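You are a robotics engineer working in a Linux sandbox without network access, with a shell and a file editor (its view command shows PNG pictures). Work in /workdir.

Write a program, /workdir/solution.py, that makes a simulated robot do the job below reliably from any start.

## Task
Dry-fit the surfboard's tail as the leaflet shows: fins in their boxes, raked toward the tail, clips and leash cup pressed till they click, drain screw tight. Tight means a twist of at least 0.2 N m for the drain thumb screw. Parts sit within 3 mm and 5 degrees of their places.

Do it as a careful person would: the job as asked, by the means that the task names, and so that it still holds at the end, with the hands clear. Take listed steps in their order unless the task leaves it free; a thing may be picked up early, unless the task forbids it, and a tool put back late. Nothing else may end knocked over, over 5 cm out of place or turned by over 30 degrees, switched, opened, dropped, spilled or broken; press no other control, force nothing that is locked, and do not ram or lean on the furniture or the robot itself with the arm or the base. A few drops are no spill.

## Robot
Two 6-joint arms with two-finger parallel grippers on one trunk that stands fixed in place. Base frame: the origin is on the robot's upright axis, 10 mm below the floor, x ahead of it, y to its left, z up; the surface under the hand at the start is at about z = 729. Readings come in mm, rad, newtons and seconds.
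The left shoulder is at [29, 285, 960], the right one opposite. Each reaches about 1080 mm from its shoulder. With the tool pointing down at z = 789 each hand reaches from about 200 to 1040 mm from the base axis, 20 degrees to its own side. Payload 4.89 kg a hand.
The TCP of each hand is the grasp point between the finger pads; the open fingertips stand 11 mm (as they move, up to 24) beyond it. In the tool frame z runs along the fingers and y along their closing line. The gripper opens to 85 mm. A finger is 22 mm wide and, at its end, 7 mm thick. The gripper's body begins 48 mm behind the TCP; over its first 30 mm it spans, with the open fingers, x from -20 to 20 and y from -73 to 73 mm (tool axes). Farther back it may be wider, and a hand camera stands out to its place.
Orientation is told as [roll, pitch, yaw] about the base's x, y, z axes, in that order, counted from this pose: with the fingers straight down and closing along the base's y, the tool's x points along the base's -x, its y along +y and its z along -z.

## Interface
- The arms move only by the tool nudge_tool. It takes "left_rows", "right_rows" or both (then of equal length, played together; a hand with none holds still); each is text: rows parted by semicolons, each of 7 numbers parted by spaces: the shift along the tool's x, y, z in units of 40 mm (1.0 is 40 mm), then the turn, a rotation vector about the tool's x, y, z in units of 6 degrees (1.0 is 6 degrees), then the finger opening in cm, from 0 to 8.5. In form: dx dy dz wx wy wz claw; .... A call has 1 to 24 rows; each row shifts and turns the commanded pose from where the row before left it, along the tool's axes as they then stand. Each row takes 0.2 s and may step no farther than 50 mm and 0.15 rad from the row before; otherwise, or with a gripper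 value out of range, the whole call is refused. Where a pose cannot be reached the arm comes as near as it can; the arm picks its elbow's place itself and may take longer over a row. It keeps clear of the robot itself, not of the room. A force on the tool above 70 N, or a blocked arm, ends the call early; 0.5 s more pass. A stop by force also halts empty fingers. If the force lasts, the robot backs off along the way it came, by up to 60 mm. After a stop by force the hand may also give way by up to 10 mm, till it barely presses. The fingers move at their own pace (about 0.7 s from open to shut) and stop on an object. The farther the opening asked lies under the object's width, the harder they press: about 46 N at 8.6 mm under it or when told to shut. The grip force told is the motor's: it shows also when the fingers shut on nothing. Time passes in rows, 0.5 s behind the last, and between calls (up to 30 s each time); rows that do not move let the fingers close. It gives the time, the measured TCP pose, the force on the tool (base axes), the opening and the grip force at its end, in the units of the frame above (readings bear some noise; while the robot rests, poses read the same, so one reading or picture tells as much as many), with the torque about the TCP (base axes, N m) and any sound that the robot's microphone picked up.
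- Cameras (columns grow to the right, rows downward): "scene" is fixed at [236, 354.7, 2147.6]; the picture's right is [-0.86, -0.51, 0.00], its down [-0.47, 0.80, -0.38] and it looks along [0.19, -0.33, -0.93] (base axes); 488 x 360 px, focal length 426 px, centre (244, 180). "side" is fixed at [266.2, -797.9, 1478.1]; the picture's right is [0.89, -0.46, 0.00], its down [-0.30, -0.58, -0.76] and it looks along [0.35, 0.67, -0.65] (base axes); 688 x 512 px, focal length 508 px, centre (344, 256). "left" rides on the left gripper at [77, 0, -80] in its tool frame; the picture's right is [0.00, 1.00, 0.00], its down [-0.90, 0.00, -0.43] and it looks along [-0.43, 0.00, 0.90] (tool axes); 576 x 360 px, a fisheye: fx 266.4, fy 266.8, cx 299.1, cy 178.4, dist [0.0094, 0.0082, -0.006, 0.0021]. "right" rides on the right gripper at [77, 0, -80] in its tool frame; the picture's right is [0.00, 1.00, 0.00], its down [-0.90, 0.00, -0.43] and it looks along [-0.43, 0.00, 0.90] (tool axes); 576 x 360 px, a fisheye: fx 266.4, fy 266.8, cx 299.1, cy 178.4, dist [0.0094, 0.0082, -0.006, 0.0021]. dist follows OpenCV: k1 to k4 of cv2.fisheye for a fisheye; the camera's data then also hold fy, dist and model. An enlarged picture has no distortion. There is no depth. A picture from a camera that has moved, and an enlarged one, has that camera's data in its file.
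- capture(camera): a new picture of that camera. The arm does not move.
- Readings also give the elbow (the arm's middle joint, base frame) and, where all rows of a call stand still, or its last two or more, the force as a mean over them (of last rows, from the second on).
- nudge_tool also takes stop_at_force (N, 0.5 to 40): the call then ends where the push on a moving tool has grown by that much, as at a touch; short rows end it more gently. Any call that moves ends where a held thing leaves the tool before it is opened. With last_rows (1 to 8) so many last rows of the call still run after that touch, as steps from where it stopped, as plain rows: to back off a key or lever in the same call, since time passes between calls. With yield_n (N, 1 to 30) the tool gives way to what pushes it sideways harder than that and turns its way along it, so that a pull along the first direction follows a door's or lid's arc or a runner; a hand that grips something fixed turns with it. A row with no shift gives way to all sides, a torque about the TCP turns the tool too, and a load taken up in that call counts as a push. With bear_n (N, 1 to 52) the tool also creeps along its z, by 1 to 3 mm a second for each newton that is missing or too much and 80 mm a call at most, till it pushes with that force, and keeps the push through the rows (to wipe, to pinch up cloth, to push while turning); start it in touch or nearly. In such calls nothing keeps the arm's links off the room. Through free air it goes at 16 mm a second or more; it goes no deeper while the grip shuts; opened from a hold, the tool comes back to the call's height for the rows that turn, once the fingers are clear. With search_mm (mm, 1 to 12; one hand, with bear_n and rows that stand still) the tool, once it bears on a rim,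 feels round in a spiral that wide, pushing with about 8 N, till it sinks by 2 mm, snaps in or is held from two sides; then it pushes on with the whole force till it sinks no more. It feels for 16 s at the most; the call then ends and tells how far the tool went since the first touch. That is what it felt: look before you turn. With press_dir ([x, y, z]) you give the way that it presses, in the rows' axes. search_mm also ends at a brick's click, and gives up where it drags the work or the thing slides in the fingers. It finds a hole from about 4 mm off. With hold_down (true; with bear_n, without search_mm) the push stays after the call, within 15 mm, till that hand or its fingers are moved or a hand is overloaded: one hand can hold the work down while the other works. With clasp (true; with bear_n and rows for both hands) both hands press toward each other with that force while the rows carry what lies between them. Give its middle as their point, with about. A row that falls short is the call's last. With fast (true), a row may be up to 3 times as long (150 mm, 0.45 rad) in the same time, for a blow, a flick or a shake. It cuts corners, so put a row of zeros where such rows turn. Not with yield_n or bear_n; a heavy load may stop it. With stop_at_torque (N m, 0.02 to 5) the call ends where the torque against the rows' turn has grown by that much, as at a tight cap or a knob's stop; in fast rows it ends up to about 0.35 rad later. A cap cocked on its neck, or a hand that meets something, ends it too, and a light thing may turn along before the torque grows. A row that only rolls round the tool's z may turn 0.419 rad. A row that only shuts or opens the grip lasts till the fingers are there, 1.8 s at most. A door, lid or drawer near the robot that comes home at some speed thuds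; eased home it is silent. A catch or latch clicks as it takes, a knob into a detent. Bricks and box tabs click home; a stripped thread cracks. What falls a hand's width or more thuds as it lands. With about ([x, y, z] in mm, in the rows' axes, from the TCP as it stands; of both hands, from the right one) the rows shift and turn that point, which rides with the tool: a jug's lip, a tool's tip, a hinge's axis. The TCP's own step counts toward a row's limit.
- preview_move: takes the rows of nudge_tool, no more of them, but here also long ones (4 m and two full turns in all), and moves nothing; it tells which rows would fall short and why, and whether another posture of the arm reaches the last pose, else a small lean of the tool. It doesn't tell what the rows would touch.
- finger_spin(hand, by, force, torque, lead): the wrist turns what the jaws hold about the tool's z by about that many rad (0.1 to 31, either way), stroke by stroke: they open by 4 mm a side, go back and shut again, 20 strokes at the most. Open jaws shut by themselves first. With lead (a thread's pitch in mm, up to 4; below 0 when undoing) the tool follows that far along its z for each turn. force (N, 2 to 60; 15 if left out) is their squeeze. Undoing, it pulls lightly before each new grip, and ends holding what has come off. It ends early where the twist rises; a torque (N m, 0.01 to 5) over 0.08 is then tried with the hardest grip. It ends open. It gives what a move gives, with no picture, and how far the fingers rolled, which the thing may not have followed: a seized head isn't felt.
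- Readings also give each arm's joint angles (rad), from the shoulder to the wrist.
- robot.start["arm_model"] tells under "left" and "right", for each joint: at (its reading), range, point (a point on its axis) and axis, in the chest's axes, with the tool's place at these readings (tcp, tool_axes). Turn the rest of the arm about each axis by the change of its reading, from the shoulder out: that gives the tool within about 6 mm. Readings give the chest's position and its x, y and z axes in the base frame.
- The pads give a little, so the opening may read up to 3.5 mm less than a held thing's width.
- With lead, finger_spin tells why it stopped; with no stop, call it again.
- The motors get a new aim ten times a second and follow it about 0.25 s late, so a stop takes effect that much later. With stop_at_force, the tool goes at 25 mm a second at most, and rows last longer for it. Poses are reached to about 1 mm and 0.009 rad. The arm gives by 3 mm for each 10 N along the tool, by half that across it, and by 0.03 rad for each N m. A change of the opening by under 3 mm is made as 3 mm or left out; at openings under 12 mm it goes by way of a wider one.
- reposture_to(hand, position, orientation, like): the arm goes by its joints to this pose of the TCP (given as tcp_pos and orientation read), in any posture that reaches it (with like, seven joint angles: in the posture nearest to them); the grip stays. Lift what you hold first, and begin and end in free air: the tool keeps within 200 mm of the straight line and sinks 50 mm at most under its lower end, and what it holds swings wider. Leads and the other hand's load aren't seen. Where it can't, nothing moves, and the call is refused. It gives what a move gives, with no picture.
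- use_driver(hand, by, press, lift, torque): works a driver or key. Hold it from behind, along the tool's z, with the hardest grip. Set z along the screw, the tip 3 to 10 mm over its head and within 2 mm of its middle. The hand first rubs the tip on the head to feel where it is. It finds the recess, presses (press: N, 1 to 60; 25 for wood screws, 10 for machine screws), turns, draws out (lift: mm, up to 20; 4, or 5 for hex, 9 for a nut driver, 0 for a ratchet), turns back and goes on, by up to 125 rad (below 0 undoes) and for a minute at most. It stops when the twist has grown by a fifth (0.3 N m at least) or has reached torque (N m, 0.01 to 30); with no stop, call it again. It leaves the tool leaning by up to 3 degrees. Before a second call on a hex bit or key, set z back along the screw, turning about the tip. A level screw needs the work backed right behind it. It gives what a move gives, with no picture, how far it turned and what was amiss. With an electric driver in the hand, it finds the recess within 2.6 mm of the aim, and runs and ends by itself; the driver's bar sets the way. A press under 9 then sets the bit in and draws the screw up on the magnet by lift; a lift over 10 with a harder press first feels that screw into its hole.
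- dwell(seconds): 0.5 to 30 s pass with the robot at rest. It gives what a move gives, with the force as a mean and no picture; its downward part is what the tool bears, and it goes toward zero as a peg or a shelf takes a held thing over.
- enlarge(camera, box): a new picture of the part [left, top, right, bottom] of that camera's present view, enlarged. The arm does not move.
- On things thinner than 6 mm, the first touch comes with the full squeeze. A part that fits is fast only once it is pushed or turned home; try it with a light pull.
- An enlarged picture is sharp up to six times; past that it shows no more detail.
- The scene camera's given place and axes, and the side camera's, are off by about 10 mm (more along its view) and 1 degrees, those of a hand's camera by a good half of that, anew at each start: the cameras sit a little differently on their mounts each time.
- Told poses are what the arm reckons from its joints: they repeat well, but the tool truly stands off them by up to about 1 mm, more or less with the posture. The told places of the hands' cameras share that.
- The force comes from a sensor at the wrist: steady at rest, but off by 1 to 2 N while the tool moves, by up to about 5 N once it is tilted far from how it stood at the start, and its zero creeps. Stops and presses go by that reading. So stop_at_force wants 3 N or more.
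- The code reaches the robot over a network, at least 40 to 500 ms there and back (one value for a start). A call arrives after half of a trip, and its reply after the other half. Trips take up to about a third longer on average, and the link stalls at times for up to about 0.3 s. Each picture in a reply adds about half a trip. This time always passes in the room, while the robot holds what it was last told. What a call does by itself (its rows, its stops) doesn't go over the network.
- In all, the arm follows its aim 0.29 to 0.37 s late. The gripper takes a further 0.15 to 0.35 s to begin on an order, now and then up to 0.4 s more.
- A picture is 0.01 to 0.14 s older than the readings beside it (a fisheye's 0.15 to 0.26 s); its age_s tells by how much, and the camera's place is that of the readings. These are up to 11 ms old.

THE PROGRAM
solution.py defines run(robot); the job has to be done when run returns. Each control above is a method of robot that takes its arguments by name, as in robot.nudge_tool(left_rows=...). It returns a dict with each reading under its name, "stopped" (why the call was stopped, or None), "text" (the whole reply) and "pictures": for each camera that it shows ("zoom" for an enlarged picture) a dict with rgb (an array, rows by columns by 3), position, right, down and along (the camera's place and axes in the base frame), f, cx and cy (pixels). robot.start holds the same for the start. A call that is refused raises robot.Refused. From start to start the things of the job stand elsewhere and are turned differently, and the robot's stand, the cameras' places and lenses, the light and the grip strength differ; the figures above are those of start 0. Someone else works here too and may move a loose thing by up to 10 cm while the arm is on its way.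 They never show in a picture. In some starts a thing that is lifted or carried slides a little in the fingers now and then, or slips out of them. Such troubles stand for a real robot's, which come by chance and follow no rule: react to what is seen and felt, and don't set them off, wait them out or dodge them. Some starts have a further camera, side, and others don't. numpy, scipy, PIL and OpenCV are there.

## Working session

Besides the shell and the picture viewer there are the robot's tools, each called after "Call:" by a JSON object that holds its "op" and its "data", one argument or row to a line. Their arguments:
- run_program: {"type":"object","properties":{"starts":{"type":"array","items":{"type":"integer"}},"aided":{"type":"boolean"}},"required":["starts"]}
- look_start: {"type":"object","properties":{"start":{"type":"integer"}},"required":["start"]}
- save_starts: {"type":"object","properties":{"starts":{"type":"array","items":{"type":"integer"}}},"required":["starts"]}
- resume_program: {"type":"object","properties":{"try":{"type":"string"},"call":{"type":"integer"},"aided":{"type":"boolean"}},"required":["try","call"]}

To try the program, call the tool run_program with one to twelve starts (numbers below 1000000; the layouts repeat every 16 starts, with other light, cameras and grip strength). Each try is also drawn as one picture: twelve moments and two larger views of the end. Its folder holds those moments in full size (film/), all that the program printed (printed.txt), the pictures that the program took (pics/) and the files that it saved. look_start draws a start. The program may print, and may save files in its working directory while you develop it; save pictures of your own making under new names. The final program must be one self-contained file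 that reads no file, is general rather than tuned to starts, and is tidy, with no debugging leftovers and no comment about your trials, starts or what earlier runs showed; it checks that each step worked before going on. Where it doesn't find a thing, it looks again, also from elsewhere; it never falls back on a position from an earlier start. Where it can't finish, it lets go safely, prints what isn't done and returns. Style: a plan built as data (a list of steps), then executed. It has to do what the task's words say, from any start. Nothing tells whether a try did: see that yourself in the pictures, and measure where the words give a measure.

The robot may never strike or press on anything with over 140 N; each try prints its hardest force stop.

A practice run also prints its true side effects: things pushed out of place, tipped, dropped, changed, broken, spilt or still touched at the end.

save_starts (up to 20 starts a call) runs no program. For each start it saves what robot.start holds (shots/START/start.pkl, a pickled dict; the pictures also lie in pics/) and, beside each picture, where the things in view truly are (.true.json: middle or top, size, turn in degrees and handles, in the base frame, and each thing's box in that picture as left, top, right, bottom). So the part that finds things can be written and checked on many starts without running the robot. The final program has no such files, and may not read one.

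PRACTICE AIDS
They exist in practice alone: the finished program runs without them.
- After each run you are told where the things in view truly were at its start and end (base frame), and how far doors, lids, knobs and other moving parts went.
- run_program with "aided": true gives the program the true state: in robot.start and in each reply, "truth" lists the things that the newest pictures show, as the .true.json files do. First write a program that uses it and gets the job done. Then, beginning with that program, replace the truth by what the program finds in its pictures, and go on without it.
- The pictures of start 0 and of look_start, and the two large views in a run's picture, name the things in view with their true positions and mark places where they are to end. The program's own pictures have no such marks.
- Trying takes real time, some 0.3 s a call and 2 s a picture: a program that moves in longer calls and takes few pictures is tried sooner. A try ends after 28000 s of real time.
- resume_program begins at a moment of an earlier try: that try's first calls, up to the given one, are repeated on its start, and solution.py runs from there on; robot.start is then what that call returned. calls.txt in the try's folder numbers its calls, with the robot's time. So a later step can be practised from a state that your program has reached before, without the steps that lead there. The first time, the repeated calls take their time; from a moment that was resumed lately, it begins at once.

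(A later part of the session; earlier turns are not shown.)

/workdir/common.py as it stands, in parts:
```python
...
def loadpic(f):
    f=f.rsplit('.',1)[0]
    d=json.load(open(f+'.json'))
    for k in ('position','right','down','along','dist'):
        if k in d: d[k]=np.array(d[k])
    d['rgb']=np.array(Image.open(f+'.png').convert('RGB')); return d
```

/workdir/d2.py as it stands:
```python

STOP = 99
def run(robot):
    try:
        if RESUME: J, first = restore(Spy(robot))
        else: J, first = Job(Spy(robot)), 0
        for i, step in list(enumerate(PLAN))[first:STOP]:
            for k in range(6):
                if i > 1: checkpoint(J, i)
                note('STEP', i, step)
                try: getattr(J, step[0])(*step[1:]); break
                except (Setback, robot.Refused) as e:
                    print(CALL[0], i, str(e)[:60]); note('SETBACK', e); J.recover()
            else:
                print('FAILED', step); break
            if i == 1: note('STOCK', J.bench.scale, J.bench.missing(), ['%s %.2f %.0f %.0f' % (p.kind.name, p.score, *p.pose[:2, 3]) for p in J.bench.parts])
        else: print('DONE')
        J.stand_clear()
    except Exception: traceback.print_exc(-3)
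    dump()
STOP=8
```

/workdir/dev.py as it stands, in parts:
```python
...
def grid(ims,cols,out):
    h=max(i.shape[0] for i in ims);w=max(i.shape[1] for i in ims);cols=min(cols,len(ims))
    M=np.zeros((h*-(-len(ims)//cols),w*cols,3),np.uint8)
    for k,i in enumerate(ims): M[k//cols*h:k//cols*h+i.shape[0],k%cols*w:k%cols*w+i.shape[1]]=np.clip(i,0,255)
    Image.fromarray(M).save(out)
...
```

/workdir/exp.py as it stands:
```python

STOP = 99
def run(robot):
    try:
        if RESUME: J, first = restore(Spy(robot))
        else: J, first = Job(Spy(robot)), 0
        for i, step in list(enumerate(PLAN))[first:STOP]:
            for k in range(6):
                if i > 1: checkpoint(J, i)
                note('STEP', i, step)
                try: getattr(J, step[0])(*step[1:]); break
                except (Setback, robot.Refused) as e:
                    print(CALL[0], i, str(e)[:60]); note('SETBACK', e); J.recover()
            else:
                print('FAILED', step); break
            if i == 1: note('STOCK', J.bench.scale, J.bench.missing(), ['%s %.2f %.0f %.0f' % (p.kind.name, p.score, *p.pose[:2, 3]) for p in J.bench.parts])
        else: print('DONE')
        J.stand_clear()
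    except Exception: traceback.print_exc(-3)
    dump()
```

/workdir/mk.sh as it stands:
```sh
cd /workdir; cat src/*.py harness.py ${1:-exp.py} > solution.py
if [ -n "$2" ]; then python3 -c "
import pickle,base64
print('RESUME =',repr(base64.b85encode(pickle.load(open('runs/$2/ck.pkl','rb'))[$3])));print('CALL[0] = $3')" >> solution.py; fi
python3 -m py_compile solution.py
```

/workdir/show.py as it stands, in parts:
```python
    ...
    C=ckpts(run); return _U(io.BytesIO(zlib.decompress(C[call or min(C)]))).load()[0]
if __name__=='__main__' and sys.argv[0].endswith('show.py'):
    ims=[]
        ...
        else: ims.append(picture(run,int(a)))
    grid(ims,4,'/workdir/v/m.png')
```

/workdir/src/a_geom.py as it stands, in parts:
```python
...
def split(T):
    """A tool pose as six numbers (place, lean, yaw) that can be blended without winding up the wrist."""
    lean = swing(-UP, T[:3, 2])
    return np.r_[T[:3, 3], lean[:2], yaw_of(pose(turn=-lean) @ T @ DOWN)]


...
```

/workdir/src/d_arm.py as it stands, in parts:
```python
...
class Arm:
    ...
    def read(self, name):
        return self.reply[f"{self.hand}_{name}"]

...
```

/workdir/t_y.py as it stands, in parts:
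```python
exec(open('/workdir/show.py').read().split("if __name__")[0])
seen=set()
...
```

Call:
{"op": "run_program", "data": {
  "starts": [104,108,109,110,111,112,114,118,113,115,116,122]
}}

```text
start 104: the program ran to its end; ended at 1538 s after 611 calls; force stops 0; side effects: none; picture: runs/049_start104/film.png
truly, at the start (base frame, mm): long fin box middle [723.0, -65.0, 722.0], turned -87.0 degrees; keel fin middle [783.0, -405.0, 803.0], turned 66.0 degrees; short fin box middle [543.0, -21.0, 722.0], turned -98.0 degrees; small side fin middle [599.0, -324.0, 775.0], turned 66.0 degrees; short fin box middle [857.0, -93.0, 722.0], turned -88.0 degrees; small side fin middle [645.0, -345.0, 775.0], turned 66.0 degrees; medium fin box middle [793.0, -111.0, 722.0], turned -84.0 degrees; large side fin middle [690.0, -366.0, 784.0], turned 66.0 degrees; medium fin box middle [661.0, -56.0, 722.0], turned -84.0 degrees; large side fin middle [736.0, -386.0, 784.0], turned 66.0 degrees; drain collar middle [446.0, 141.0, 722.0], turned -82.0 degrees; lock clip middle [501.0, -372.0, 731.0], turned -90.0 degrees; lock clip middle [501.0, -324.0, 731.0], turned -90.0 degrees; lock clip middle [501.0, -276.0, 731.0], turned -90.0 degrees; lock clip middle [501.0, -227.0, 731.0], turned -90.0 degrees; lock clip middle [500.0, -179.0, 731.0], turned -90.0 degrees
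truly, at the end (base frame, mm): long fin box middle [688.0, 227.0, 780.0], turned -92.0 degrees; keel fin middle [687.0, 201.0, 858.0], turned 88.0 degrees; short fin box middle [581.0, 215.0, 780.0], turned -92.0 degrees; small side fin middle [581.0, 188.0, 830.0], turned 88.0 degrees; short fin box middle [794.0, 209.0, 780.0], turned -92.0 degrees; small side fin middle [792.0, 182.0, 830.0], turned 88.0 degrees; medium fin box middle [851.0, 358.0, 780.0], turned -92.0 degrees; large side fin middle [531.0, 339.0, 839.0], turned 88.0 degrees; medium fin box middle [532.0, 367.0, 780.0], turned -92.0 degrees; large side fin middle [851.0, 330.0, 839.0], turned 88.0 degrees; drain collar middle [692.0, 400.0, 780.0], turned -115.0 degrees; lock clip middle [690.0, 295.0, 793.0], turned -92.0 degrees; lock clip middle [795.0, 254.0, 793.0], turned 88.0 degrees; lock clip middle [582.0, 260.0, 793.0], turned -92.0 degrees; lock clip middle [853.0, 412.0, 793.0], turned -91.0 degrees; lock clip middle [534.0, 421.0, 793.0], turned -92.0 degrees
the tail is fitted

start 108: the program ran to its end; ended at 1512 s after 612 calls; force stops 0; side effects: none; picture: runs/049_start108/film.png
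truly, at the start (base frame, mm): long fin box middle [743.0, 114.0, 722.0], turned -82.0 degrees; keel fin middle [926.0, -148.0, 805.0], turned 93.0 degrees; short fin box middle [594.0, 131.0, 722.0], turned -70.0 degrees; small side fin middle [720.0, -160.0, 776.0], turned 93.0 degrees; short fin box middle [874.0, 117.0, 722.0], turned -78.0 degrees; small side fin middle [772.0, -158.0, 776.0], turned 93.0 degrees; medium fin box middle [796.0, 167.0, 722.0], turned -68.0 degrees; large side fin middle [823.0, -156.0, 786.0], turned 93.0 degrees; medium fin box middle [680.0, 84.0, 722.0], turned -82.0 degrees; large side fin middle [875.0, -153.0, 786.0], turned 93.0 degrees; drain collar middle [424.0, 284.0, 722.0], turned -62.0 degrees; lock clip middle [551.0, -207.0, 732.0], turned -86.0 degrees; lock clip middle [547.0, -158.0, 732.0], turned -86.0 degrees; lock clip middle [544.0, -108.0, 732.0], turned -86.0 degrees; lock clip middle [541.0, -58.0, 732.0], turned -86.0 degrees; lock clip middle [537.0, -9.0, 732.0], turned -86.0 degrees
truly, at the end (base frame, mm): long fin box middle [632.0, 422.0, 782.0], turned -77.0 degrees; keel fin middle [638.0, 395.0, 862.0], turned 103.0 degrees; short fin box middle [529.0, 383.0, 782.0], turned -77.0 degrees; small side fin middle [535.0, 356.0, 833.0], turned 103.0 degrees; short fin box middle [742.0, 431.0, 782.0], turned -77.0 degrees; small side fin middle [748.0, 404.0, 833.0], turned 103.0 degrees; medium fin box middle [761.0, 594.0, 782.0], turned -77.0 degrees; large side fin middle [448.0, 492.0, 843.0], turned 103.0 degrees; medium fin box middle [441.0, 521.0, 782.0], turned -77.0 degrees; large side fin middle [768.0, 565.0, 843.0], turned 103.0 degrees; drain collar middle [592.0, 596.0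, 782.0], turned -69.0 degrees; lock clip middle [616.0, 490.0, 796.0], turned 102.0 degrees; lock clip middle [732.0, 476.0, 796.0], turned -77.0 degrees; lock clip middle [519.0, 427.0, 796.0], turned -78.0 degrees; lock clip middle [749.0, 648.0, 796.0], turned -78.0 degrees; lock clip middle [429.0, 575.0, 796.0], turned -77.0 degrees
the tail is fitted

start 109: the program ran to its end; ended at 1702 s after 639 calls; force stops 0; side effects: none; picture: runs/049_start109/film.png
truly, at the start (base frame, mm): long fin box middle [720.0, -236.0, 741.0], turned -96.0 degrees; keel fin middle [749.0, -545.0, 825.0], turned 57.0 degrees; short fin box middle [593.0, -199.0, 741.0], turned -101.0 degrees; small side fin middle [575.0, -430.0, 796.0], turned 57.0 degrees; short fin box middle [831.0, -274.0, 741.0], turned -101.0 degrees; small side fin middle [619.0, -459.0, 796.0], turned 57.0 degrees; medium fin box middle [780.0, -244.0, 741.0], turned -100.0 degrees; large side fin middle [661.0, -489.0, 806.0], turned 57.0 degrees; medium fin box middle [637.0, -244.0, 741.0], turned -103.0 degrees; large side fin middle [705.0, -518.0, 806.0], turned 57.0 degrees; drain collar middle [553.0, -50.0, 741.0], turned -133.0 degrees; lock clip middle [462.0, -499.0, 751.0], turned -101.0 degrees; lock clip middle [472.0, -450.0, 751.0], turned -101.0 degrees; lock clip middle [482.0, -401.0, 751.0], turned -101.0 degrees; lock clip middle [492.0, -352.0, 751.0], turned -101.0 degrees; lock clip middle [502.0, -303.0, 751.0], turned -101.0 degrees
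truly, at the end (base frame, mm): long fin box middle [741.0, 95.0, 801.0], turned -102.0 degrees; keel fin middle [736.0, 68.0, 882.0], turned 78.0 degrees; short fin box middle [630.0, 103.0, 801.0], turned -102.0 degrees; small side fin middle [625.0, 75.0, 853.0], turned 78.0 degrees; short fin box middle [846.0, 58.0, 801.0], turned -102.0 degrees; small side fin middle [840.0, 30.0, 853.0], turned 78.0 degrees; medium fin box middle [932.0, 198.0, 801.0], turned 78.0 degrees; large side fin middle [602.0, 238.0, 863.0], turned 78.0 degrees; medium fin box middle [608.0, 266.0, 801.0], turned -102.0 degrees; large side fin middle [926.0, 170.0, 863.0], turned 78.0 degrees; drain collar middle [778.0, 271.0, 801.0], turned 132.0 degrees; lock clip middle [755.0, 164.0, 815.0], turned -102.0 degrees; lock clip middle [855.0, 102.0, 815.0], turned 78.0 degrees; lock clip middle [639.0, 148.0, 815.0], turned 78.0 degrees; lock clip middle [943.0, 253.0, 815.0], turned 78.0 degrees; lock clip middle [619.0, 321.0, 815.0], turned 78.0 degrees
setback: the fingers did not close on the medium box
the tail is fitted

start 110: the program ran to its end; ended at 1424 s after 591 calls; force stops 0; side effects: none; picture: runs/049_start110/film.png
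truly, at the start (base frame, mm): long fin box middle [697.0, 139.0, 731.0], turned -76.0 degrees; keel fin middle [894.0, -117.0, 813.0], turned 95.0 degrees; short fin box middle [596.0, 74.0, 731.0], turned -77.0 degrees; small side fin middle [689.0, -135.0, 784.0], turned 95.0 degrees; short fin box middle [824.0, 124.0, 731.0], turned -81.0 degrees; small side fin middle [740.0, -131.0, 784.0], turned 95.0 degrees; medium fin box middle [764.0, 151.0, 731.0], turned -81.0 degrees; large side fin middle [792.0, -128.0, 794.0], turned 95.0 degrees; medium fin box middle [643.0, 95.0, 731.0], turned -73.0 degrees; large side fin middle [843.0, -123.0, 794.0], turned 95.0 degrees; drain collar middle [462.0, 172.0, 731.0], turned -93.0 degrees; lock clip middle [518.0, -195.0, 740.0], turned -92.0 degrees; lock clip middle [520.0, -146.0, 740.0], turned -92.0 degrees; lock clip middle [522.0, -96.0, 740.0], turned -92.0 degrees; lock clip middle [524.0, -47.0, 740.0], turned -92.0 degrees; lock clip middle [526.0, 2.0, 740.0], turned -92.0 degrees
truly, at the end (base frame, mm): long fin box middle [602.0, 414.0, 790.0], turned -77.0 degrees; keel fin middle [608.0, 388.0, 869.0], turned 103.0 degrees; short fin box middle [499.0, 376.0, 790.0], turned -77.0 degrees; small side fin middle [505.0, 349.0, 841.0], turned 103.0 degrees; short fin box middle [711.0, 423.0, 790.0], turned -78.0 degrees; small side fin middle [717.0, 396.0, 841.0], turned 102.0 degrees; medium fin box middle [731.0, 585.0, 790.0], turned -77.0 degrees; large side fin middle [419.0, 486.0, 851.0], turned 103.0 degrees; medium fin box middle [413.0, 514.0, 790.0], turned -77.0 degrees; large side fin middle [738.0, 557.0, 851.0], turned 103.0 degrees; drain collar middle [563.0, 588.0,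 790.0], turned -74.0 degrees; lock clip middle [587.0, 482.0, 804.0], turned 102.0 degrees; lock clip middle [701.0, 467.0, 804.0], turned -78.0 degrees; lock clip middle [489.0, 420.0, 804.0], turned -77.0 degrees; lock clip middle [719.0, 638.0, 804.0], turned -78.0 degrees; lock clip middle [401.0, 568.0, 804.0], turned -78.0 degrees
the tail is fitted

start 111: the program ran to its end; ended at 1518 s after 558 calls; force stops 0; side effects: tail fin4 is still touched; picture: runs/049_start111/film.png
truly, at the start (base frame, mm): long fin box middle [827.0, -16.0, 736.0], turned -91.0 degrees; keel fin middle [849.0, -339.0, 814.0], turned 96.0 degrees; short fin box middle [657.0, -19.0, 736.0], turned -112.0 degrees; small side fin middle [655.0, -361.0, 787.0], turned 96.0 degrees; short fin box middle [934.0, -16.0, 736.0], turned -97.0 degrees; small side fin middle [704.0, -356.0, 787.0], turned 96.0 degrees; medium fin box middle [871.0, -97.0, 736.0], turned -99.0 degrees; large side fin middle [752.0, -352.0, 796.0], turned 96.0 degrees; medium fin box middle [756.0, -64.0, 736.0], turned -96.0 degrees; large side fin middle [801.0, -346.0, 796.0], turned 96.0 degrees; drain collar middle [632.0, 191.0, 736.0], turned -127.0 degrees; lock clip middle [527.0, -350.0, 745.0], turned -100.0 degrees; lock clip middle [535.0, -304.0, 745.0], turned -100.0 degrees; lock clip middle [543.0, -258.0, 745.0], turned -100.0 degrees; lock clip middle [551.0, -212.0, 745.0], turned -100.0 degrees; lock clip middle [560.0, -165.0, 745.0], turned -100.0 degrees
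truly, at the end (base frame, mm): long fin box middle [819.0, 262.0, 792.0], turned -97.0 degrees; keel fin middle [815.0, 237.0, 867.0], turned 83.0 degrees; short fin box middle [715.0, 262.0, 792.0], turned -98.0 degrees; small side fin middle [656.0, -361.0, 787.0], turned 96.0 degrees; short fin box middle [920.0, 235.0, 792.0], turned -98.0 degrees; small side fin middle [704.0, -356.0, 787.0], turned 96.0 degrees; medium fin box middle [990.0, 372.0, 792.0], turned 82.0 degrees; large side fin middle [753.0, -352.0, 796.0], turned 96.0 degrees; medium fin box middle [683.0, 413.0, 792.0], turned -98.0 degrees; large side fin middle [718.0, -136.0, 742.0], turned 92.0 degrees; drain collar middle [842.0, 430.0, 792.0], turned 178.0 degrees; lock clip middle [527.0, -350.0, 745.0], turned -100.0 degrees; lock clip middle [535.0, -304.0, 745.0], turned -100.0 degrees; lock clip middle [543.0, -258.0, 745.0], turned -100.0 degrees; lock clip middle [551.0, -212.0, 745.0], turned -100.0 degrees; lock clip middle [559.0, -165.0, 745.0], turned -100.0 degrees
setback: the left arm was held up: stopped in row 14 (left hand): the held thing left the tool; the commanded pose is now the measured one
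setback: the left arm was held up: stopped in row 23 (left hand): the held thing left the tool; the commanded pose is now the measured one
setback: there is no room to set the large fin down
setback: there is no room to set the large fin down
setback: there is no room to set the large fin down
setback: there is no room to set the large fin down
setback: there is no room to set the large fin down
setback: there is no room to set the large fin down
setback: there is no room to set the large fin down
setback: there is no room to set the large fin down
setback: there is no room to set the large fin down
setback: there is no room to set the large fin down
setback: there is no room to set the large fin down
setback: there is no room to set the large fin down
setback: there is no room to set the large fin down
setback: there is no room to set the large fin down
setback: there is no room to set the large fin down
not done: fit, large fin, front right, inspect
not done: fit, large fin, front left, inspect
not done: fit, small fin, rear right, inspect
not done: fit, small fin, rear left, inspect
not done: fit, clip, front left, click
not done: fit, clip, front right, click
not done: fit, clip, rear left, click
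not done: fit, clip, rear right, click
not done: fit, clip, middle, click
not done: stand_clear

start 112: the program ran to its end; ended at 1759 s after 658 calls; force stops 0; side effects: none; picture: runs/049_start112/film.png
truly, at the start (base frame, mm): long fin box middle [717.0, -176.0, 742.0], turned -99.0 degrees; keel fin middle [767.0, -476.0, 829.0], turned 71.0 degrees; short fin box middle [582.0, -120.0, 742.0], turned -104.0 degrees; small side fin middle [563.0, -405.0, 799.0], turned 71.0 degrees; short fin box middle [836.0, -208.0, 742.0], turned -103.0 degrees; small side fin middle [614.0, -423.0, 799.0], turned 71.0 degrees; medium fin box middle [777.0, -218.0, 742.0], turned -95.0 degrees; large side fin middle [665.0, -442.0, 809.0], turned 71.0 degrees; medium fin box middle [652.0, -201.0, 742.0], turned -106.0 degrees; large side fin middle [716.0, -460.0, 809.0], turned 71.0 degrees; drain collar middle [534.0, -110.0, 742.0], turned -125.0 degrees; lock clip middle [412.0, -450.0, 752.0], turned -99.0 degrees; lock clip middle [421.0, -399.0, 752.0], turned -99.0 degrees; lock clip middle [429.0, -347.0, 752.0], turned -99.0 degrees; lock clip middle [437.0, -296.0, 752.0], turned -99.0 degrees; lock clip middle [445.0, -244.0, 752.0], turned -99.0 degrees
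truly, at the end (base frame, mm): long fin box middle [728.0, 116.0, 804.0], turned -101.0 degrees; keel fin middle [722.0, 89.0, 888.0], turned 79.0 degrees; short fin box middle [613.0, 123.0, 804.0], turned -101.0 degrees; small side fin middle [607.0, 95.0, 858.0], turned 79.0 degrees; short fin box middle [837.0, 79.0, 804.0], turned -101.0 degrees; small side fin middle [831.0, 50.0, 858.0], turned 79.0 degrees; medium fin box middle [925.0, 226.0, 804.0], turned 79.0 degrees; large side fin middle [583.0, 263.0, 868.0], turned 79.0 degrees; medium fin box middle [588.0, 293.0, 804.0], turned -101.0 degrees; large side fin middle [919.0, 197.0, 868.0], turned 79.0 degrees; drain collar middle [765.0, 300.0, 804.0], turned -156.0 degrees; lock clip middle [742.0, 189.0, 819.0], turned -101.0 degrees; lock clip middle [847.0, 126.0, 819.0], turned 79.0 degrees; lock clip middle [622.0, 170.0, 819.0], turned 79.0 degrees; lock clip middle [936.0, 283.0, 819.0], turned -101.0 degrees; lock clip middle [599.0, 350.0, 819.0], turned -101.0 degrees
setback: the fingers did not close on the short box
the tail is fitted

start 114: the program ran to its end; ended at 1569 s after 600 calls; force stops 0; side effects: none; picture: runs/049_start114/film.png
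truly, at the start (base frame, mm): long fin box middle [860.0, -38.0, 739.0], turned -90.0 degrees; keel fin middle [999.0, -284.0, 820.0], turned 89.0 degrees; short fin box middle [716.0, 65.0, 739.0], turned -99.0 degrees; small side fin middle [799.0, -281.0, 792.0], turned 89.0 degrees; short fin box middle [980.0, 17.0, 739.0], turned -93.0 degrees; small side fin middle [849.0, -282.0, 792.0], turned 89.0 degrees; medium fin box middle [913.0, -16.0, 739.0], turned -88.0 degrees; large side fin middle [899.0, -284.0, 801.0], turned 89.0 degrees; medium fin box middle [804.0, -46.0, 739.0], turned -80.0 degrees; large side fin middle [949.0, -285.0, 801.0], turned 89.0 degrees; drain collar middle [592.0, 107.0, 739.0], turned -93.0 degrees; lock clip middle [639.0, -347.0, 749.0], turned -97.0 degrees; lock clip middle [645.0, -299.0, 749.0], turned -97.0 degrees; lock clip middle [651.0, -251.0, 749.0], turned -97.0 degrees; lock clip middle [658.0, -204.0, 749.0], turned -97.0 degrees; lock clip middle [664.0, -156.0, 749.0], turned -97.0 degrees
truly, at the end (base frame, mm): long fin box middle [784.0, 312.0, 797.0], turned -85.0 degrees; keel fin middle [787.0, 286.0, 874.0], turned 95.0 degrees; short fin box middle [680.0, 290.0, 797.0], turned -85.0 degrees; small side fin middle [682.0, 263.0, 847.0], turned 95.0 degrees; short fin box middle [891.0, 306.0, 797.0], turned -85.0 degrees; small side fin middle [893.0, 279.0, 847.0], turned 95.0 degrees; medium fin box middle [931.0, 460.0, 797.0], turned -86.0 degrees; large side fin middle [618.0, 406.0, 856.0], turned 95.0 degrees; medium fin box middle [615.0, 434.0, 797.0], turned -85.0 degrees; large side fin middle [933.0, 432.0, 856.0], turned 95.0 degrees; drain collar middle [770.0, 485.0,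 797.0], turned -90.0 degrees; lock clip middle [778.0, 380.0, 810.0], turned -85.0 degrees; lock clip middle [887.0, 351.0, 810.0], turned 95.0 degrees; lock clip middle [676.0, 333.0, 810.0], turned 95.0 degrees; lock clip middle [927.0, 513.0, 810.0], turned -86.0 degrees; lock clip middle [610.0, 487.0, 810.0], turned -85.0 degrees
the tail is fitted

start 118: the program ran to its end; ended at 1708 s after 661 calls; force stops 0; side effects: none; picture: runs/049_start118/film.png
truly, at the start (base frame, mm): long fin box middle [730.0, -178.0, 732.0], turned -102.0 degrees; keel fin middle [778.0, -459.0, 814.0], turned 71.0 degrees; short fin box middle [587.0, -209.0, 732.0], turned -103.0 degrees; small side fin middle [583.0, -391.0, 785.0], turned 71.0 degrees; short fin box middle [860.0, -192.0, 732.0], turned -106.0 degrees; small side fin middle [632.0, -408.0, 785.0], turned 71.0 degrees; medium fin box middle [783.0, -157.0, 732.0], turned -103.0 degrees; large side fin middle [680.0, -427.0, 795.0], turned 71.0 degrees; medium fin box middle [684.0, -151.0, 732.0], turned -104.0 degrees; large side fin middle [729.0, -444.0, 795.0], turned 71.0 degrees; drain collar middle [528.0, 0.0, 732.0], turned -101.0 degrees; lock clip middle [469.0, -456.0, 741.0], turned -103.0 degrees; lock clip middle [481.0, -408.0, 741.0], turned -103.0 degrees; lock clip middle [492.0, -359.0, 741.0], turned -103.0 degrees; lock clip middle [504.0, -311.0, 741.0], turned -103.0 degrees; lock clip middle [515.0, -263.0, 741.0], turned -103.0 degrees
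truly, at the end (base frame, mm): long fin box middle [750.0, 123.0, 791.0], turned -102.0 degrees; keel fin middle [741.0, 97.0, 870.0], turned 78.0 degrees; short fin box middle [640.0, 130.0, 791.0], turned -101.0 degrees; small side fin middle [635.0, 103.0, 842.0], turned 79.0 degrees; short fin box middle [853.0, 86.0, 791.0], turned -102.0 degrees; small side fin middle [847.0, 59.0, 842.0], turned 78.0 degrees; medium fin box middle [937.0, 226.0, 791.0], turned -102.0 degrees; large side fin middle [612.0, 263.0, 852.0], turned 78.0 degrees; medium fin box middle [618.0, 291.0, 791.0], turned -102.0 degrees; large side fin middle [932.0, 198.0, 852.0], turned 78.0 degrees; drain collar middle [786.0, 297.0, 791.0], turned -130.0 degrees; lock clip middle [764.0, 191.0, 805.0], turned -102.0 degrees; lock clip middle [862.0, 131.0, 805.0], turned 78.0 degrees; lock clip middle [649.0, 174.0, 805.0], turned 78.0 degrees; lock clip middle [949.0, 280.0, 805.0], turned 78.0 degrees; lock clip middle [629.0, 345.0, 805.0], turned -101.0 degrees
the tail is fitted

start 113: the program ran to its end; ended at 1732 s after 679 calls; force stops 0; side effects: none; picture: runs/049_start113/film.png
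truly, at the start (base frame, mm): long fin box middle [738.0, -63.0, 722.0], turned -93.0 degrees; keel fin middle [871.0, -329.0, 804.0], turned 104.0 degrees; short fin box middle [614.0, -121.0, 722.0], turned -94.0 degrees; small side fin middle [673.0, -378.0, 776.0], turned 104.0 degrees; short fin box middle [849.0, -85.0, 722.0], turned -86.0 degrees; small side fin middle [722.0, -366.0, 776.0], turned 104.0 degrees; medium fin box middle [791.0, -50.0, 722.0], turned -91.0 degrees; large side fin middle [772.0, -355.0, 786.0], turned 104.0 degrees; medium fin box middle [681.0, -20.0, 722.0], turned -98.0 degrees; large side fin middle [821.0, -343.0, 786.0], turned 104.0 degrees; drain collar middle [599.0, 6.0, 722.0], turned -61.0 degrees; lock clip middle [487.0, -374.0, 732.0], turned -98.0 degrees; lock clip middle [493.0, -326.0, 732.0], turned -98.0 degrees; lock clip middle [499.0, -277.0, 732.0], turned -98.0 degrees; lock clip middle [506.0, -228.0, 732.0], turned -98.0 degrees; lock clip middle [512.0, -180.0, 732.0], turned -98.0 degrees
truly, at the end (base frame, mm): long fin box middle [689.0, 234.0, 781.0], turned -91.0 degrees; keel fin middle [689.0, 207.0, 860.0], turned 89.0 degrees; short fin box middle [580.0, 220.0, 781.0], turned -91.0 degrees; small side fin middle [580.0, 193.0, 832.0], turned 89.0 degrees; short fin box middle [797.0, 217.0, 781.0], turned -91.0 degrees; small side fin middle [796.0, 190.0, 832.0], turned 89.0 degrees; medium fin box middle [853.0, 368.0, 781.0], turned -91.0 degrees; large side fin middle [529.0, 345.0, 842.0], turned 89.0 degrees; medium fin box middle [529.0, 373.0, 781.0], turned -91.0 degrees; large side fin middle [852.0, 340.0, 842.0], turned 89.0 degrees; drain collar middle [692.0, 410.0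, 781.0], turned 2.0 degrees; lock clip middle [690.0, 303.0, 795.0], turned -91.0 degrees; lock clip middle [797.0, 262.0, 795.0], turned 89.0 degrees; lock clip middle [581.0, 265.0, 795.0], turned -91.0 degrees; lock clip middle [853.0, 423.0, 795.0], turned -90.0 degrees; lock clip middle [530.0, 428.0, 795.0], turned 89.0 degrees
setback: the left arm was held up: stopped in row 16 (left hand): the held thing left the tool; the commanded pose is now the measured one
setback: the left arm was held up: stopped in row 19 (left hand): the held thing left the tool; the commanded pose is now the measured one
the tail is fitted

start 115: the program ran to its end; ended at 1591 s after 588 calls; force stops 0; side effects: none; picture: runs/049_start115/film.png
truly, at the start (base frame, mm): long fin box middle [724.0, 12.0, 724.0], turned -91.0 degrees; keel fin middle [852.0, -210.0, 810.0], turned 101.0 degrees; short fin box middle [563.0, 4.0, 724.0], turned -79.0 degrees; small side fin middle [641.0, -250.0, 780.0], turned 101.0 degrees; short fin box middle [837.0, 15.0, 724.0], turned -81.0 degrees; small side fin middle [694.0, -240.0, 780.0], turned 101.0 degrees; medium fin box middle [785.0, 25.0, 724.0], turned -83.0 degrees; large side fin middle [747.0, -231.0, 790.0], turned 101.0 degrees; medium fin box middle [660.0, -30.0, 724.0], turned -85.0 degrees; large side fin middle [800.0, -221.0, 790.0], turned 101.0 degrees; drain collar middle [458.0, 240.0, 724.0], turned -69.0 degrees; lock clip middle [523.0, -268.0, 734.0], turned -82.0 degrees; lock clip middle [516.0, -216.0, 734.0], turned -82.0 degrees; lock clip middle [508.0, -165.0, 734.0], turned -82.0 degrees; lock clip middle [500.0, -114.0, 734.0], turned -82.0 degrees; lock clip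 middle [493.0, -63.0, 734.0], turned -82.0 degrees
truly, at the end (base frame, mm): long fin box middle [639.0, 341.0, 786.0], turned -84.0 degrees; keel fin middle [643.0, 313.0, 869.0], turned 96.0 degrees; short fin box middle [529.0, 313.0, 786.0], turned -83.0 degrees; small side fin middle [533.0, 284.0, 839.0], turned 97.0 degrees; short fin box middle [754.0, 338.0, 786.0], turned -84.0 degrees; small side fin middle [757.0, 310.0, 839.0], turned 96.0 degrees; medium fin box middle [793.0, 504.0, 786.0], turned -84.0 degrees; large side fin middle [458.0, 436.0, 849.0], turned 97.0 degrees; medium fin box middle [455.0, 466.0, 786.0], turned -83.0 degrees; large side fin middle [797.0, 474.0, 849.0], turned 97.0 degrees; drain collar middle [620.0, 525.0, 786.0], turned 33.0 degrees; lock clip middle [632.0, 414.0, 800.0], turned 96.0 degrees; lock clip middle [749.0, 385.0, 800.0], turned -84.0 degrees; lock clip middle [523.0, 360.0, 800.0], turned -83.0 degrees; lock clip middle [787.0, 561.0, 800.0], turned -84.0 degrees; lock clip middle [448.0, 523.0, 800.0], turned -84.0 degrees
setback: the fingers did not close on the medium box
the tail is fitted

start 116: the program ran to its end; ended at 2018 s after 785 calls; force stops 0; side effects: none; picture: runs/049_start116/film.png
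truly, at the start (base frame, mm): long fin box middle [741.0, 55.0, 732.0], turned -78.0 degrees; keel fin middle [828.0, -173.0, 811.0], turned 110.0 degrees; short fin box middle [584.0, -9.0, 732.0], turned -82.0 degrees; small side fin middle [643.0, -240.0, 783.0], turned 110.0 degrees; short fin box middle [857.0, 41.0, 732.0], turned -100.0 degrees; small side fin middle [689.0, -224.0, 783.0], turned 110.0 degrees; medium fin box middle [795.0, 47.0, 732.0], turned -83.0 degrees; large side fin middle [736.0, -208.0, 793.0], turned 110.0 degrees; medium fin box middle [659.0, 66.0, 732.0], turned -74.0 degrees; large side fin middle [782.0, -191.0, 793.0], turned 110.0 degrees; drain collar middle [491.0, 236.0, 732.0], turned -56.0 degrees; lock clip middle [517.0, -217.0, 741.0], turned -91.0 degrees; lock clip middle [517.0, -169.0, 741.0], turned -91.0 degrees; lock clip middle [518.0, -122.0, 741.0], turned -91.0 degrees; lock clip middle [518.0, -75.0, 741.0], turned -91.0 degrees; lock clip middle [519.0, -27.0, 741.0], turned -91.0 degrees
truly, at the end (base frame, mm): long fin box middle [648.0, 364.0, 789.0], turned -83.0 degrees; keel fin middle [651.0, 338.0, 865.0], turned 97.0 degrees; short fin box middle [547.0, 337.0, 789.0], turned -83.0 degrees; small side fin middle [550.0, 311.0, 837.0], turned 97.0 degrees; short fin box middle [753.0, 363.0, 789.0], turned -83.0 degrees; small side fin middle [756.0, 336.0, 837.0], turned 97.0 degrees; medium fin box middle [786.0, 515.0, 789.0], turned -83.0 degrees; large side fin middle [480.0, 449.0, 847.0], turned 97.0 degrees; medium fin box middle [477.0, 476.0, 789.0], turned -83.0 degrees; large side fin middle [790.0, 488.0, 847.0], turned 97.0 degrees; drain collar middle [626.0, 533.0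, 789.0], turned -112.0 degrees; lock clip middle [640.0, 430.0, 802.0], turned 97.0 degrees; lock clip middle [748.0, 406.0, 802.0], turned 97.0 degrees; lock clip middle [541.0, 380.0, 802.0], turned -83.0 degrees; lock clip middle [780.0, 567.0, 802.0], turned -83.0 degrees; lock clip middle [470.0, 528.0, 802.0], turned -83.0 degrees
setback: the left arm was held up: stopped in row 11 (left hand): the held thing left the tool; the commanded pose is now the measured one
setback: the left arm was held up: stopped in row 7 (left hand): the held thing left the tool; the commanded pose is now the measured one
setback: the clip is not seen in the fingers
setback: the clip is not seen in the fingers
setback: the left arm was held up: stopped in row 12 (left hand): the held thing left the tool; the commanded pose is now the measured one
the tail is fitted

start 122: the program ran to its end; ended at 1545 s after 617 calls; force stops 0; side effects: none; picture: runs/049_start122/film.png
truly, at the start (base frame, mm): long fin box middle [721.0, -88.0, 727.0], turned -95.0 degrees; keel fin middle [756.0, -442.0, 814.0], turned 68.0 degrees; short fin box middle [583.0, -153.0, 727.0], turned -100.0 degrees; small side fin middle [554.0, -363.0, 784.0], turned 68.0 degrees; short fin box middle [826.0, -186.0, 727.0], turned -96.0 degrees; small side fin middle [605.0, -383.0, 784.0], turned 68.0 degrees; medium fin box middle [770.0, -163.0, 727.0], turned -95.0 degrees; large side fin middle [655.0, -404.0, 794.0], turned 68.0 degrees; medium fin box middle [647.0, -160.0, 727.0], turned -106.0 degrees; large side fin middle [705.0, -424.0, 794.0], turned 68.0 degrees; drain collar middle [483.0, -5.0, 727.0], turned -93.0 degrees; lock clip middle [456.0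, -384.0, 737.0], turned -103.0 degrees; lock clip middle [467.0, -333.0, 737.0], turned -103.0 degrees; lock clip middle [479.0, -282.0, 737.0], turned -103.0 degrees; lock clip middle [490.0, -231.0, 737.0], turned -103.0 degrees; lock clip middle [502.0, -180.0, 737.0], turned -103.0 degrees
truly, at the end (base frame, mm): long fin box middle [712.0, 168.0, 790.0], turned -99.0 degrees; keel fin middle [708.0, 140.0, 874.0], turned 81.0 degrees; short fin box middle [597.0, 170.0, 790.0], turned -99.0 degrees; small side fin middle [592.0, 141.0, 843.0], turned 81.0 degrees; short fin box middle [823.0, 135.0, 790.0], turned 81.0 degrees; small side fin middle [819.0, 107.0, 843.0], turned 81.0 degrees; medium fin box middle [905.0, 286.0, 790.0], turned -99.0 degrees; large side fin middle [560.0, 309.0, 854.0], turned 81.0 degrees; medium fin box middle [565.0, 339.0, 790.0], turned -99.0 degrees; large side fin middle [900.0, 256.0, 854.0], turned 81.0 degrees; drain collar middle [742.0, 353.0, 790.0], turned -124.0 degrees; lock clip middle [724.0, 241.0, 804.0], turned -100.0 degrees; lock clip middle [831.0, 183.0, 804.0], turned 81.0 degrees; lock clip middle [604.0, 218.0, 804.0], turned -99.0 degrees; lock clip middle [914.0, 344.0, 804.0], turned -99.0 degrees; lock clip middle [574.0, 397.0, 804.0], turned -99.0 degrees
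the tail is fitted
```

```bash
cd /workdir; ls runs/049_start111 runs/049_start111/film; sed -n 330,335p runs/049_start111/calls.txt; python3 - <<'E'
exec(open('/workdir/show.py').read().split("if __name__")[0])
fs=sorted(glob.glob('/workdir/runs/049_start111/pics/*_zoom.png'),key=lambda f:int(f.split('/')[-1].split('_')[0]))
calls=[int(l.split()[0]) for l in open('/workdir/runs/049_start111/calls.txt') if 'enlarge' in l]
print(len(fs),len(calls),calls[-40:])
ims=[]
for c,f in list(zip(calls,fs))[-8:]:
    im=cv2.resize(loadpic(f)['rgb'],(300,300),interpolation=cv2.INTER_AREA); cv2.putText(im,str(c),(3,14),0,.5,(255,0,255)); ims.append(im)
grid(ims,4,'/workdir/v/m.png')
E
```

```text
runs/049_start111:
calls.txt
film
film.png
pics
printed.txt
solution.py

runs/049_start111/film:
00_0s.png
01_38s.png
02_75s.png
03_144s.png
04_234s.png
05_324s.png
06_452s.png
07_633s.png
08_893s.png
09_1111s.png
10_1309s.png
11_1518s.png
330 847.9 s nudge_tool
331 850.6 s nudge_tool
332 856.1 s nudge_tool
333 857.3 s nudge_tool
334 859.1 s nudge_tool
335 860.7 s nudge_tool
92 92 [272, 273, 291, 300, 301, 323, 324, 339, 343, 344, 366, 370, 371, 387, 392, 393, 405, 410, 411, 423, 428, 429, 442, 447, 448, 463, 469, 470, 485, 487, 489, 501, 503, 505, 517, 519, 521, 533, 535, 537]
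```

View /workdir/v/m.png

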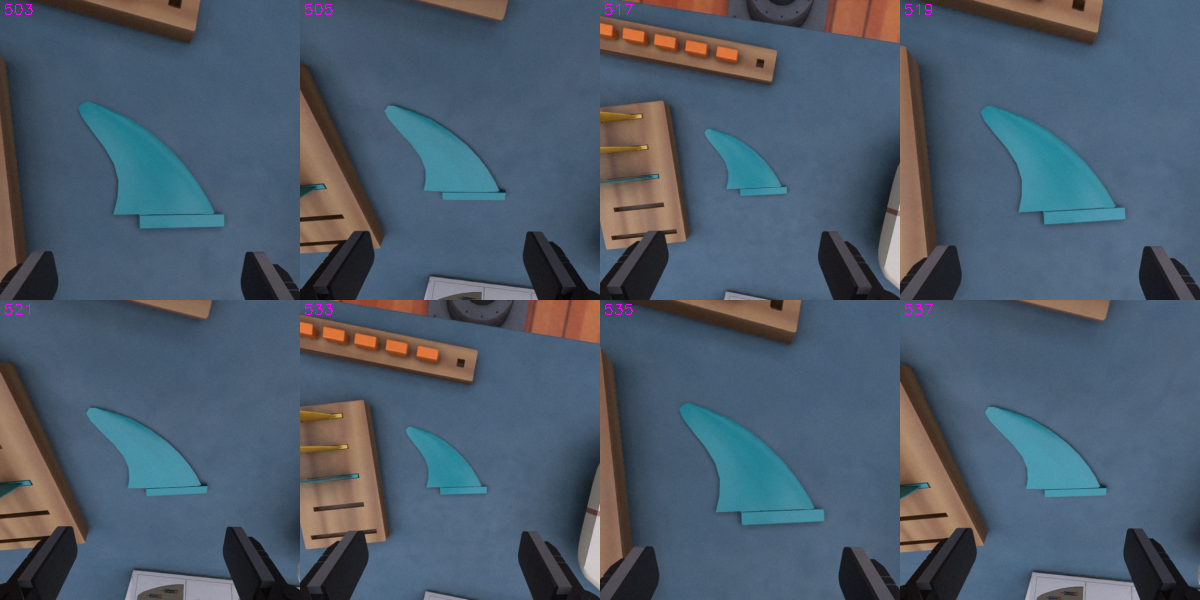

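View /workdir/runs/049_start111/film.png

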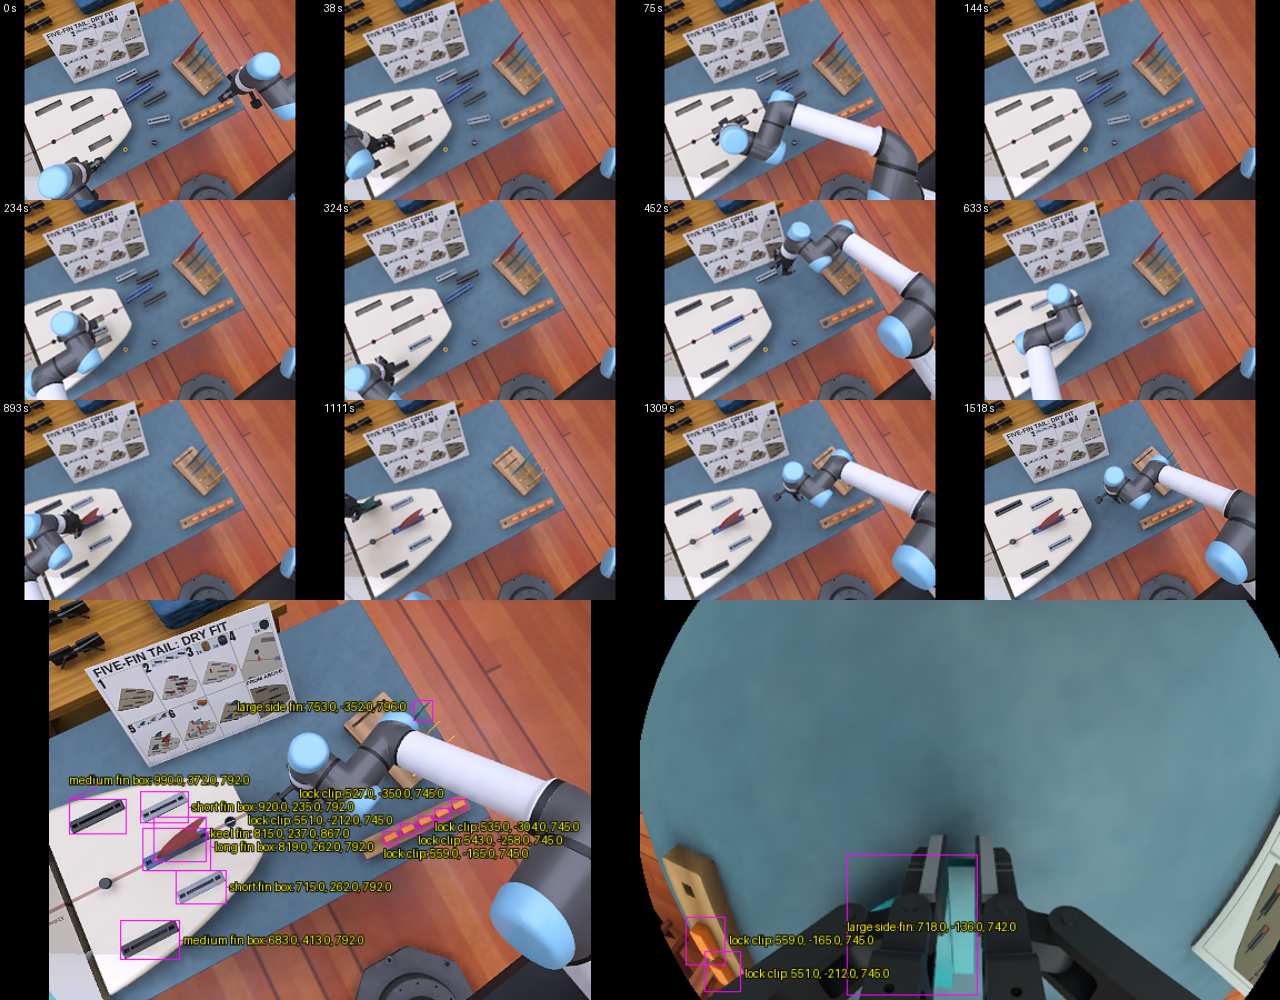

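```bash
cd /workdir && (cat exp.py; echo "STOP=12") > d2.py; sh mk.sh d2.py
```

```text
(no output)
```

Call:
{"op": "run_program", "data": {
  "starts": [111,109,118]
}}

```text
start 111: the program ran to its end; ended at 1520 s after 560 calls; force stops 0; side effects: none; picture: runs/050_start111/film.png
truly, at the start (base frame, mm): long fin box middle [827.0, -16.0, 736.0], turned -91.0 degrees; keel fin middle [849.0, -339.0, 814.0], turned 96.0 degrees; short fin box middle [657.0, -19.0, 736.0], turned -112.0 degrees; small side fin middle [655.0, -361.0, 787.0], turned 96.0 degrees; short fin box middle [934.0, -16.0, 736.0], turned -97.0 degrees; small side fin middle [704.0, -356.0, 787.0], turned 96.0 degrees; medium fin box middle [871.0, -97.0, 736.0], turned -99.0 degrees; large side fin middle [752.0, -352.0, 796.0], turned 96.0 degrees; medium fin box middle [756.0, -64.0, 736.0], turned -96.0 degrees; large side fin middle [801.0, -346.0, 796.0], turned 96.0 degrees; drain collar middle [632.0, 191.0, 736.0], turned -127.0 degrees; lock clip middle [527.0, -350.0, 745.0], turned -100.0 degrees; lock clip middle [535.0, -304.0, 745.0], turned -100.0 degrees; lock clip middle [543.0, -258.0, 745.0], turned -100.0 degrees; lock clip middle [551.0, -212.0, 745.0], turned -100.0 degrees; lock clip middle [560.0, -165.0, 745.0], turned -100.0 degrees
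truly, at the end (base frame, mm): long fin box middle [819.0, 262.0, 792.0], turned -98.0 degrees; keel fin middle [815.0, 236.0, 867.0], turned 82.0 degrees; short fin box middle [715.0, 262.0, 792.0], turned -98.0 degrees; small side fin middle [655.0, -361.0, 787.0], turned 96.0 degrees; short fin box middle [919.0, 234.0, 792.0], turned -98.0 degrees; small side fin middle [704.0, -356.0, 787.0], turned 96.0 degrees; medium fin box middle [990.0, 372.0, 798.0], turned 82.0 degrees; large side fin middle [752.0, -352.0, 796.0], turned 96.0 degrees; medium fin box middle [683.0, 412.0, 792.0], turned -98.0 degrees; large side fin middle [726.0, -136.0, 727.0], turned -1.0 degrees; drain collar middle [841.0, 430.0, 792.0], turned 147.0 degrees; lock clip middle [527.0, -350.0, 745.0], turned -100.0 degrees; lock clip middle [535.0, -304.0, 745.0], turned -100.0 degrees; lock clip middle [543.0, -258.0, 745.0], turned -100.0 degrees; lock clip middle [551.0, -212.0, 745.0], turned -100.0 degrees; lock clip middle [560.0, -165.0, 745.0], turned -100.0 degrees
236 8 the left arm was held up: stopped in row 9 (left hand): the 
368 11 the left arm has met something
423 11 the seat for the large fin is not clear
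436 11 the seat for the large fin is not clear
438 11 the left arm was held up: stopped in row 23 (left hand): the
508 11 the right arm was held up: stopped in row 5 (right hand): th
556 11 the right arm was held up: stopped in row 4 (right hand): th
FAILED ('fit', 'large fin', 'front right', 'inspect')

start 109: the program ran to its end; ended at 999 s after 375 calls; force stops 0; side effects: none; picture: runs/050_start109/film.png
truly, at the start (base frame, mm): long fin box middle [720.0, -236.0, 741.0], turned -96.0 degrees; keel fin middle [749.0, -545.0, 825.0], turned 57.0 degrees; short fin box middle [593.0, -199.0, 741.0], turned -101.0 degrees; small side fin middle [575.0, -430.0, 796.0], turned 57.0 degrees; short fin box middle [831.0, -274.0, 741.0], turned -101.0 degrees; small side fin middle [619.0, -459.0, 796.0], turned 57.0 degrees; medium fin box middle [780.0, -244.0, 741.0], turned -100.0 degrees; large side fin middle [661.0, -489.0, 806.0], turned 57.0 degrees; medium fin box middle [637.0, -244.0, 741.0], turned -103.0 degrees; large side fin middle [705.0, -518.0, 806.0], turned 57.0 degrees; drain collar middle [553.0, -50.0, 741.0], turned -133.0 degrees; lock clip middle [462.0, -499.0, 751.0], turned -101.0 degrees; lock clip middle [472.0, -450.0, 751.0], turned -101.0 degrees; lock clip middle [482.0, -401.0, 751.0], turned -101.0 degrees; lock clip middle [492.0, -352.0, 751.0], turned -101.0 degrees; lock clip middle [502.0, -303.0, 751.0], turned -101.0 degrees
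truly, at the end (base frame, mm): long fin box middle [741.0, 95.0, 801.0], turned -102.0 degrees; keel fin middle [735.0, 68.0, 882.0], turned 78.0 degrees; short fin box middle [630.0, 102.0, 801.0], turned -102.0 degrees; small side fin middle [575.0, -430.0, 796.0], turned 57.0 degrees; short fin box middle [846.0, 57.0, 801.0], turned -102.0 degrees; small side fin middle [619.0, -459.0, 796.0], turned 57.0 degrees; medium fin box middle [931.0, 198.0, 801.0], turned 78.0 degrees; large side fin middle [661.0, -489.0, 806.0], turned 57.0 degrees; medium fin box middle [607.0, 266.0, 801.0], turned -102.0 degrees; large side fin middle [925.0, 170.0, 863.0], turned 78.0 degrees; drain collar middle [778.0, 271.0, 801.0], turned 172.0 degrees; lock clip middle [462.0, -499.0, 751.0], turned -101.0 degrees; lock clip middle [472.0, -450.0, 751.0], turned -101.0 degrees; lock clip middle [482.0, -401.0, 751.0], turned -101.0 degrees; lock clip middle [492.0, -352.0, 751.0], turned -101.0 degrees; lock clip middle [502.0, -303.0, 751.0], turned -101.0 degrees
DONE

start 118: the program ran to its end; ended at 1131 s after 412 calls; force stops 0; side effects: none; picture: runs/050_start118/film.png
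truly, at the start (base frame, mm): long fin box middle [730.0, -178.0, 732.0], turned -102.0 degrees; keel fin middle [778.0, -459.0, 814.0], turned 71.0 degrees; short fin box middle [587.0, -209.0, 732.0], turned -103.0 degrees; small side fin middle [583.0, -391.0, 785.0], turned 71.0 degrees; short fin box middle [860.0, -192.0, 732.0], turned -106.0 degrees; small side fin middle [632.0, -408.0, 785.0], turned 71.0 degrees; medium fin box middle [783.0, -157.0, 732.0], turned -103.0 degrees; large side fin middle [680.0, -427.0, 795.0], turned 71.0 degrees; medium fin box middle [684.0, -151.0, 732.0], turned -104.0 degrees; large side fin middle [729.0, -444.0, 795.0], turned 71.0 degrees; drain collar middle [528.0, 0.0, 732.0], turned -101.0 degrees; lock clip middle [469.0, -456.0, 741.0], turned -103.0 degrees; lock clip middle [481.0, -408.0, 741.0], turned -103.0 degrees; lock clip middle [492.0, -359.0, 741.0], turned -103.0 degrees; lock clip middle [504.0, -311.0, 741.0], turned -103.0 degrees; lock clip middle [515.0, -263.0, 741.0], turned -103.0 degrees
truly, at the end (base frame, mm): long fin box middle [749.0, 123.0, 791.0], turned -102.0 degrees; keel fin middle [741.0, 97.0, 870.0], turned 78.0 degrees; short fin box middle [640.0, 130.0, 791.0], turned 79.0 degrees; small side fin middle [583.0, -391.0, 785.0], turned 71.0 degrees; short fin box middle [853.0, 86.0, 791.0], turned -102.0 degrees; small side fin middle [632.0, -408.0, 785.0], turned 71.0 degrees; medium fin box middle [938.0, 226.0, 791.0], turned -102.0 degrees; large side fin middle [680.0, -427.0, 795.0], turned 71.0 degrees; medium fin box middle [618.0, 291.0, 791.0], turned -102.0 degrees; large side fin middle [932.0, 197.0, 852.0], turned 78.0 degrees; drain collar middle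 [786.0, 297.0, 791.0], turned -86.0 degrees; lock clip middle [469.0, -456.0, 741.0], turned -103.0 degrees; lock clip middle [481.0, -408.0, 741.0], turned -103.0 degrees; lock clip middle [492.0, -359.0, 741.0], turned -103.0 degrees; lock clip middle [504.0, -311.0, 741.0], turned -103.0 degrees; lock clip middle [515.0, -263.0, 741.0], turned -103.0 degrees
DONE
```

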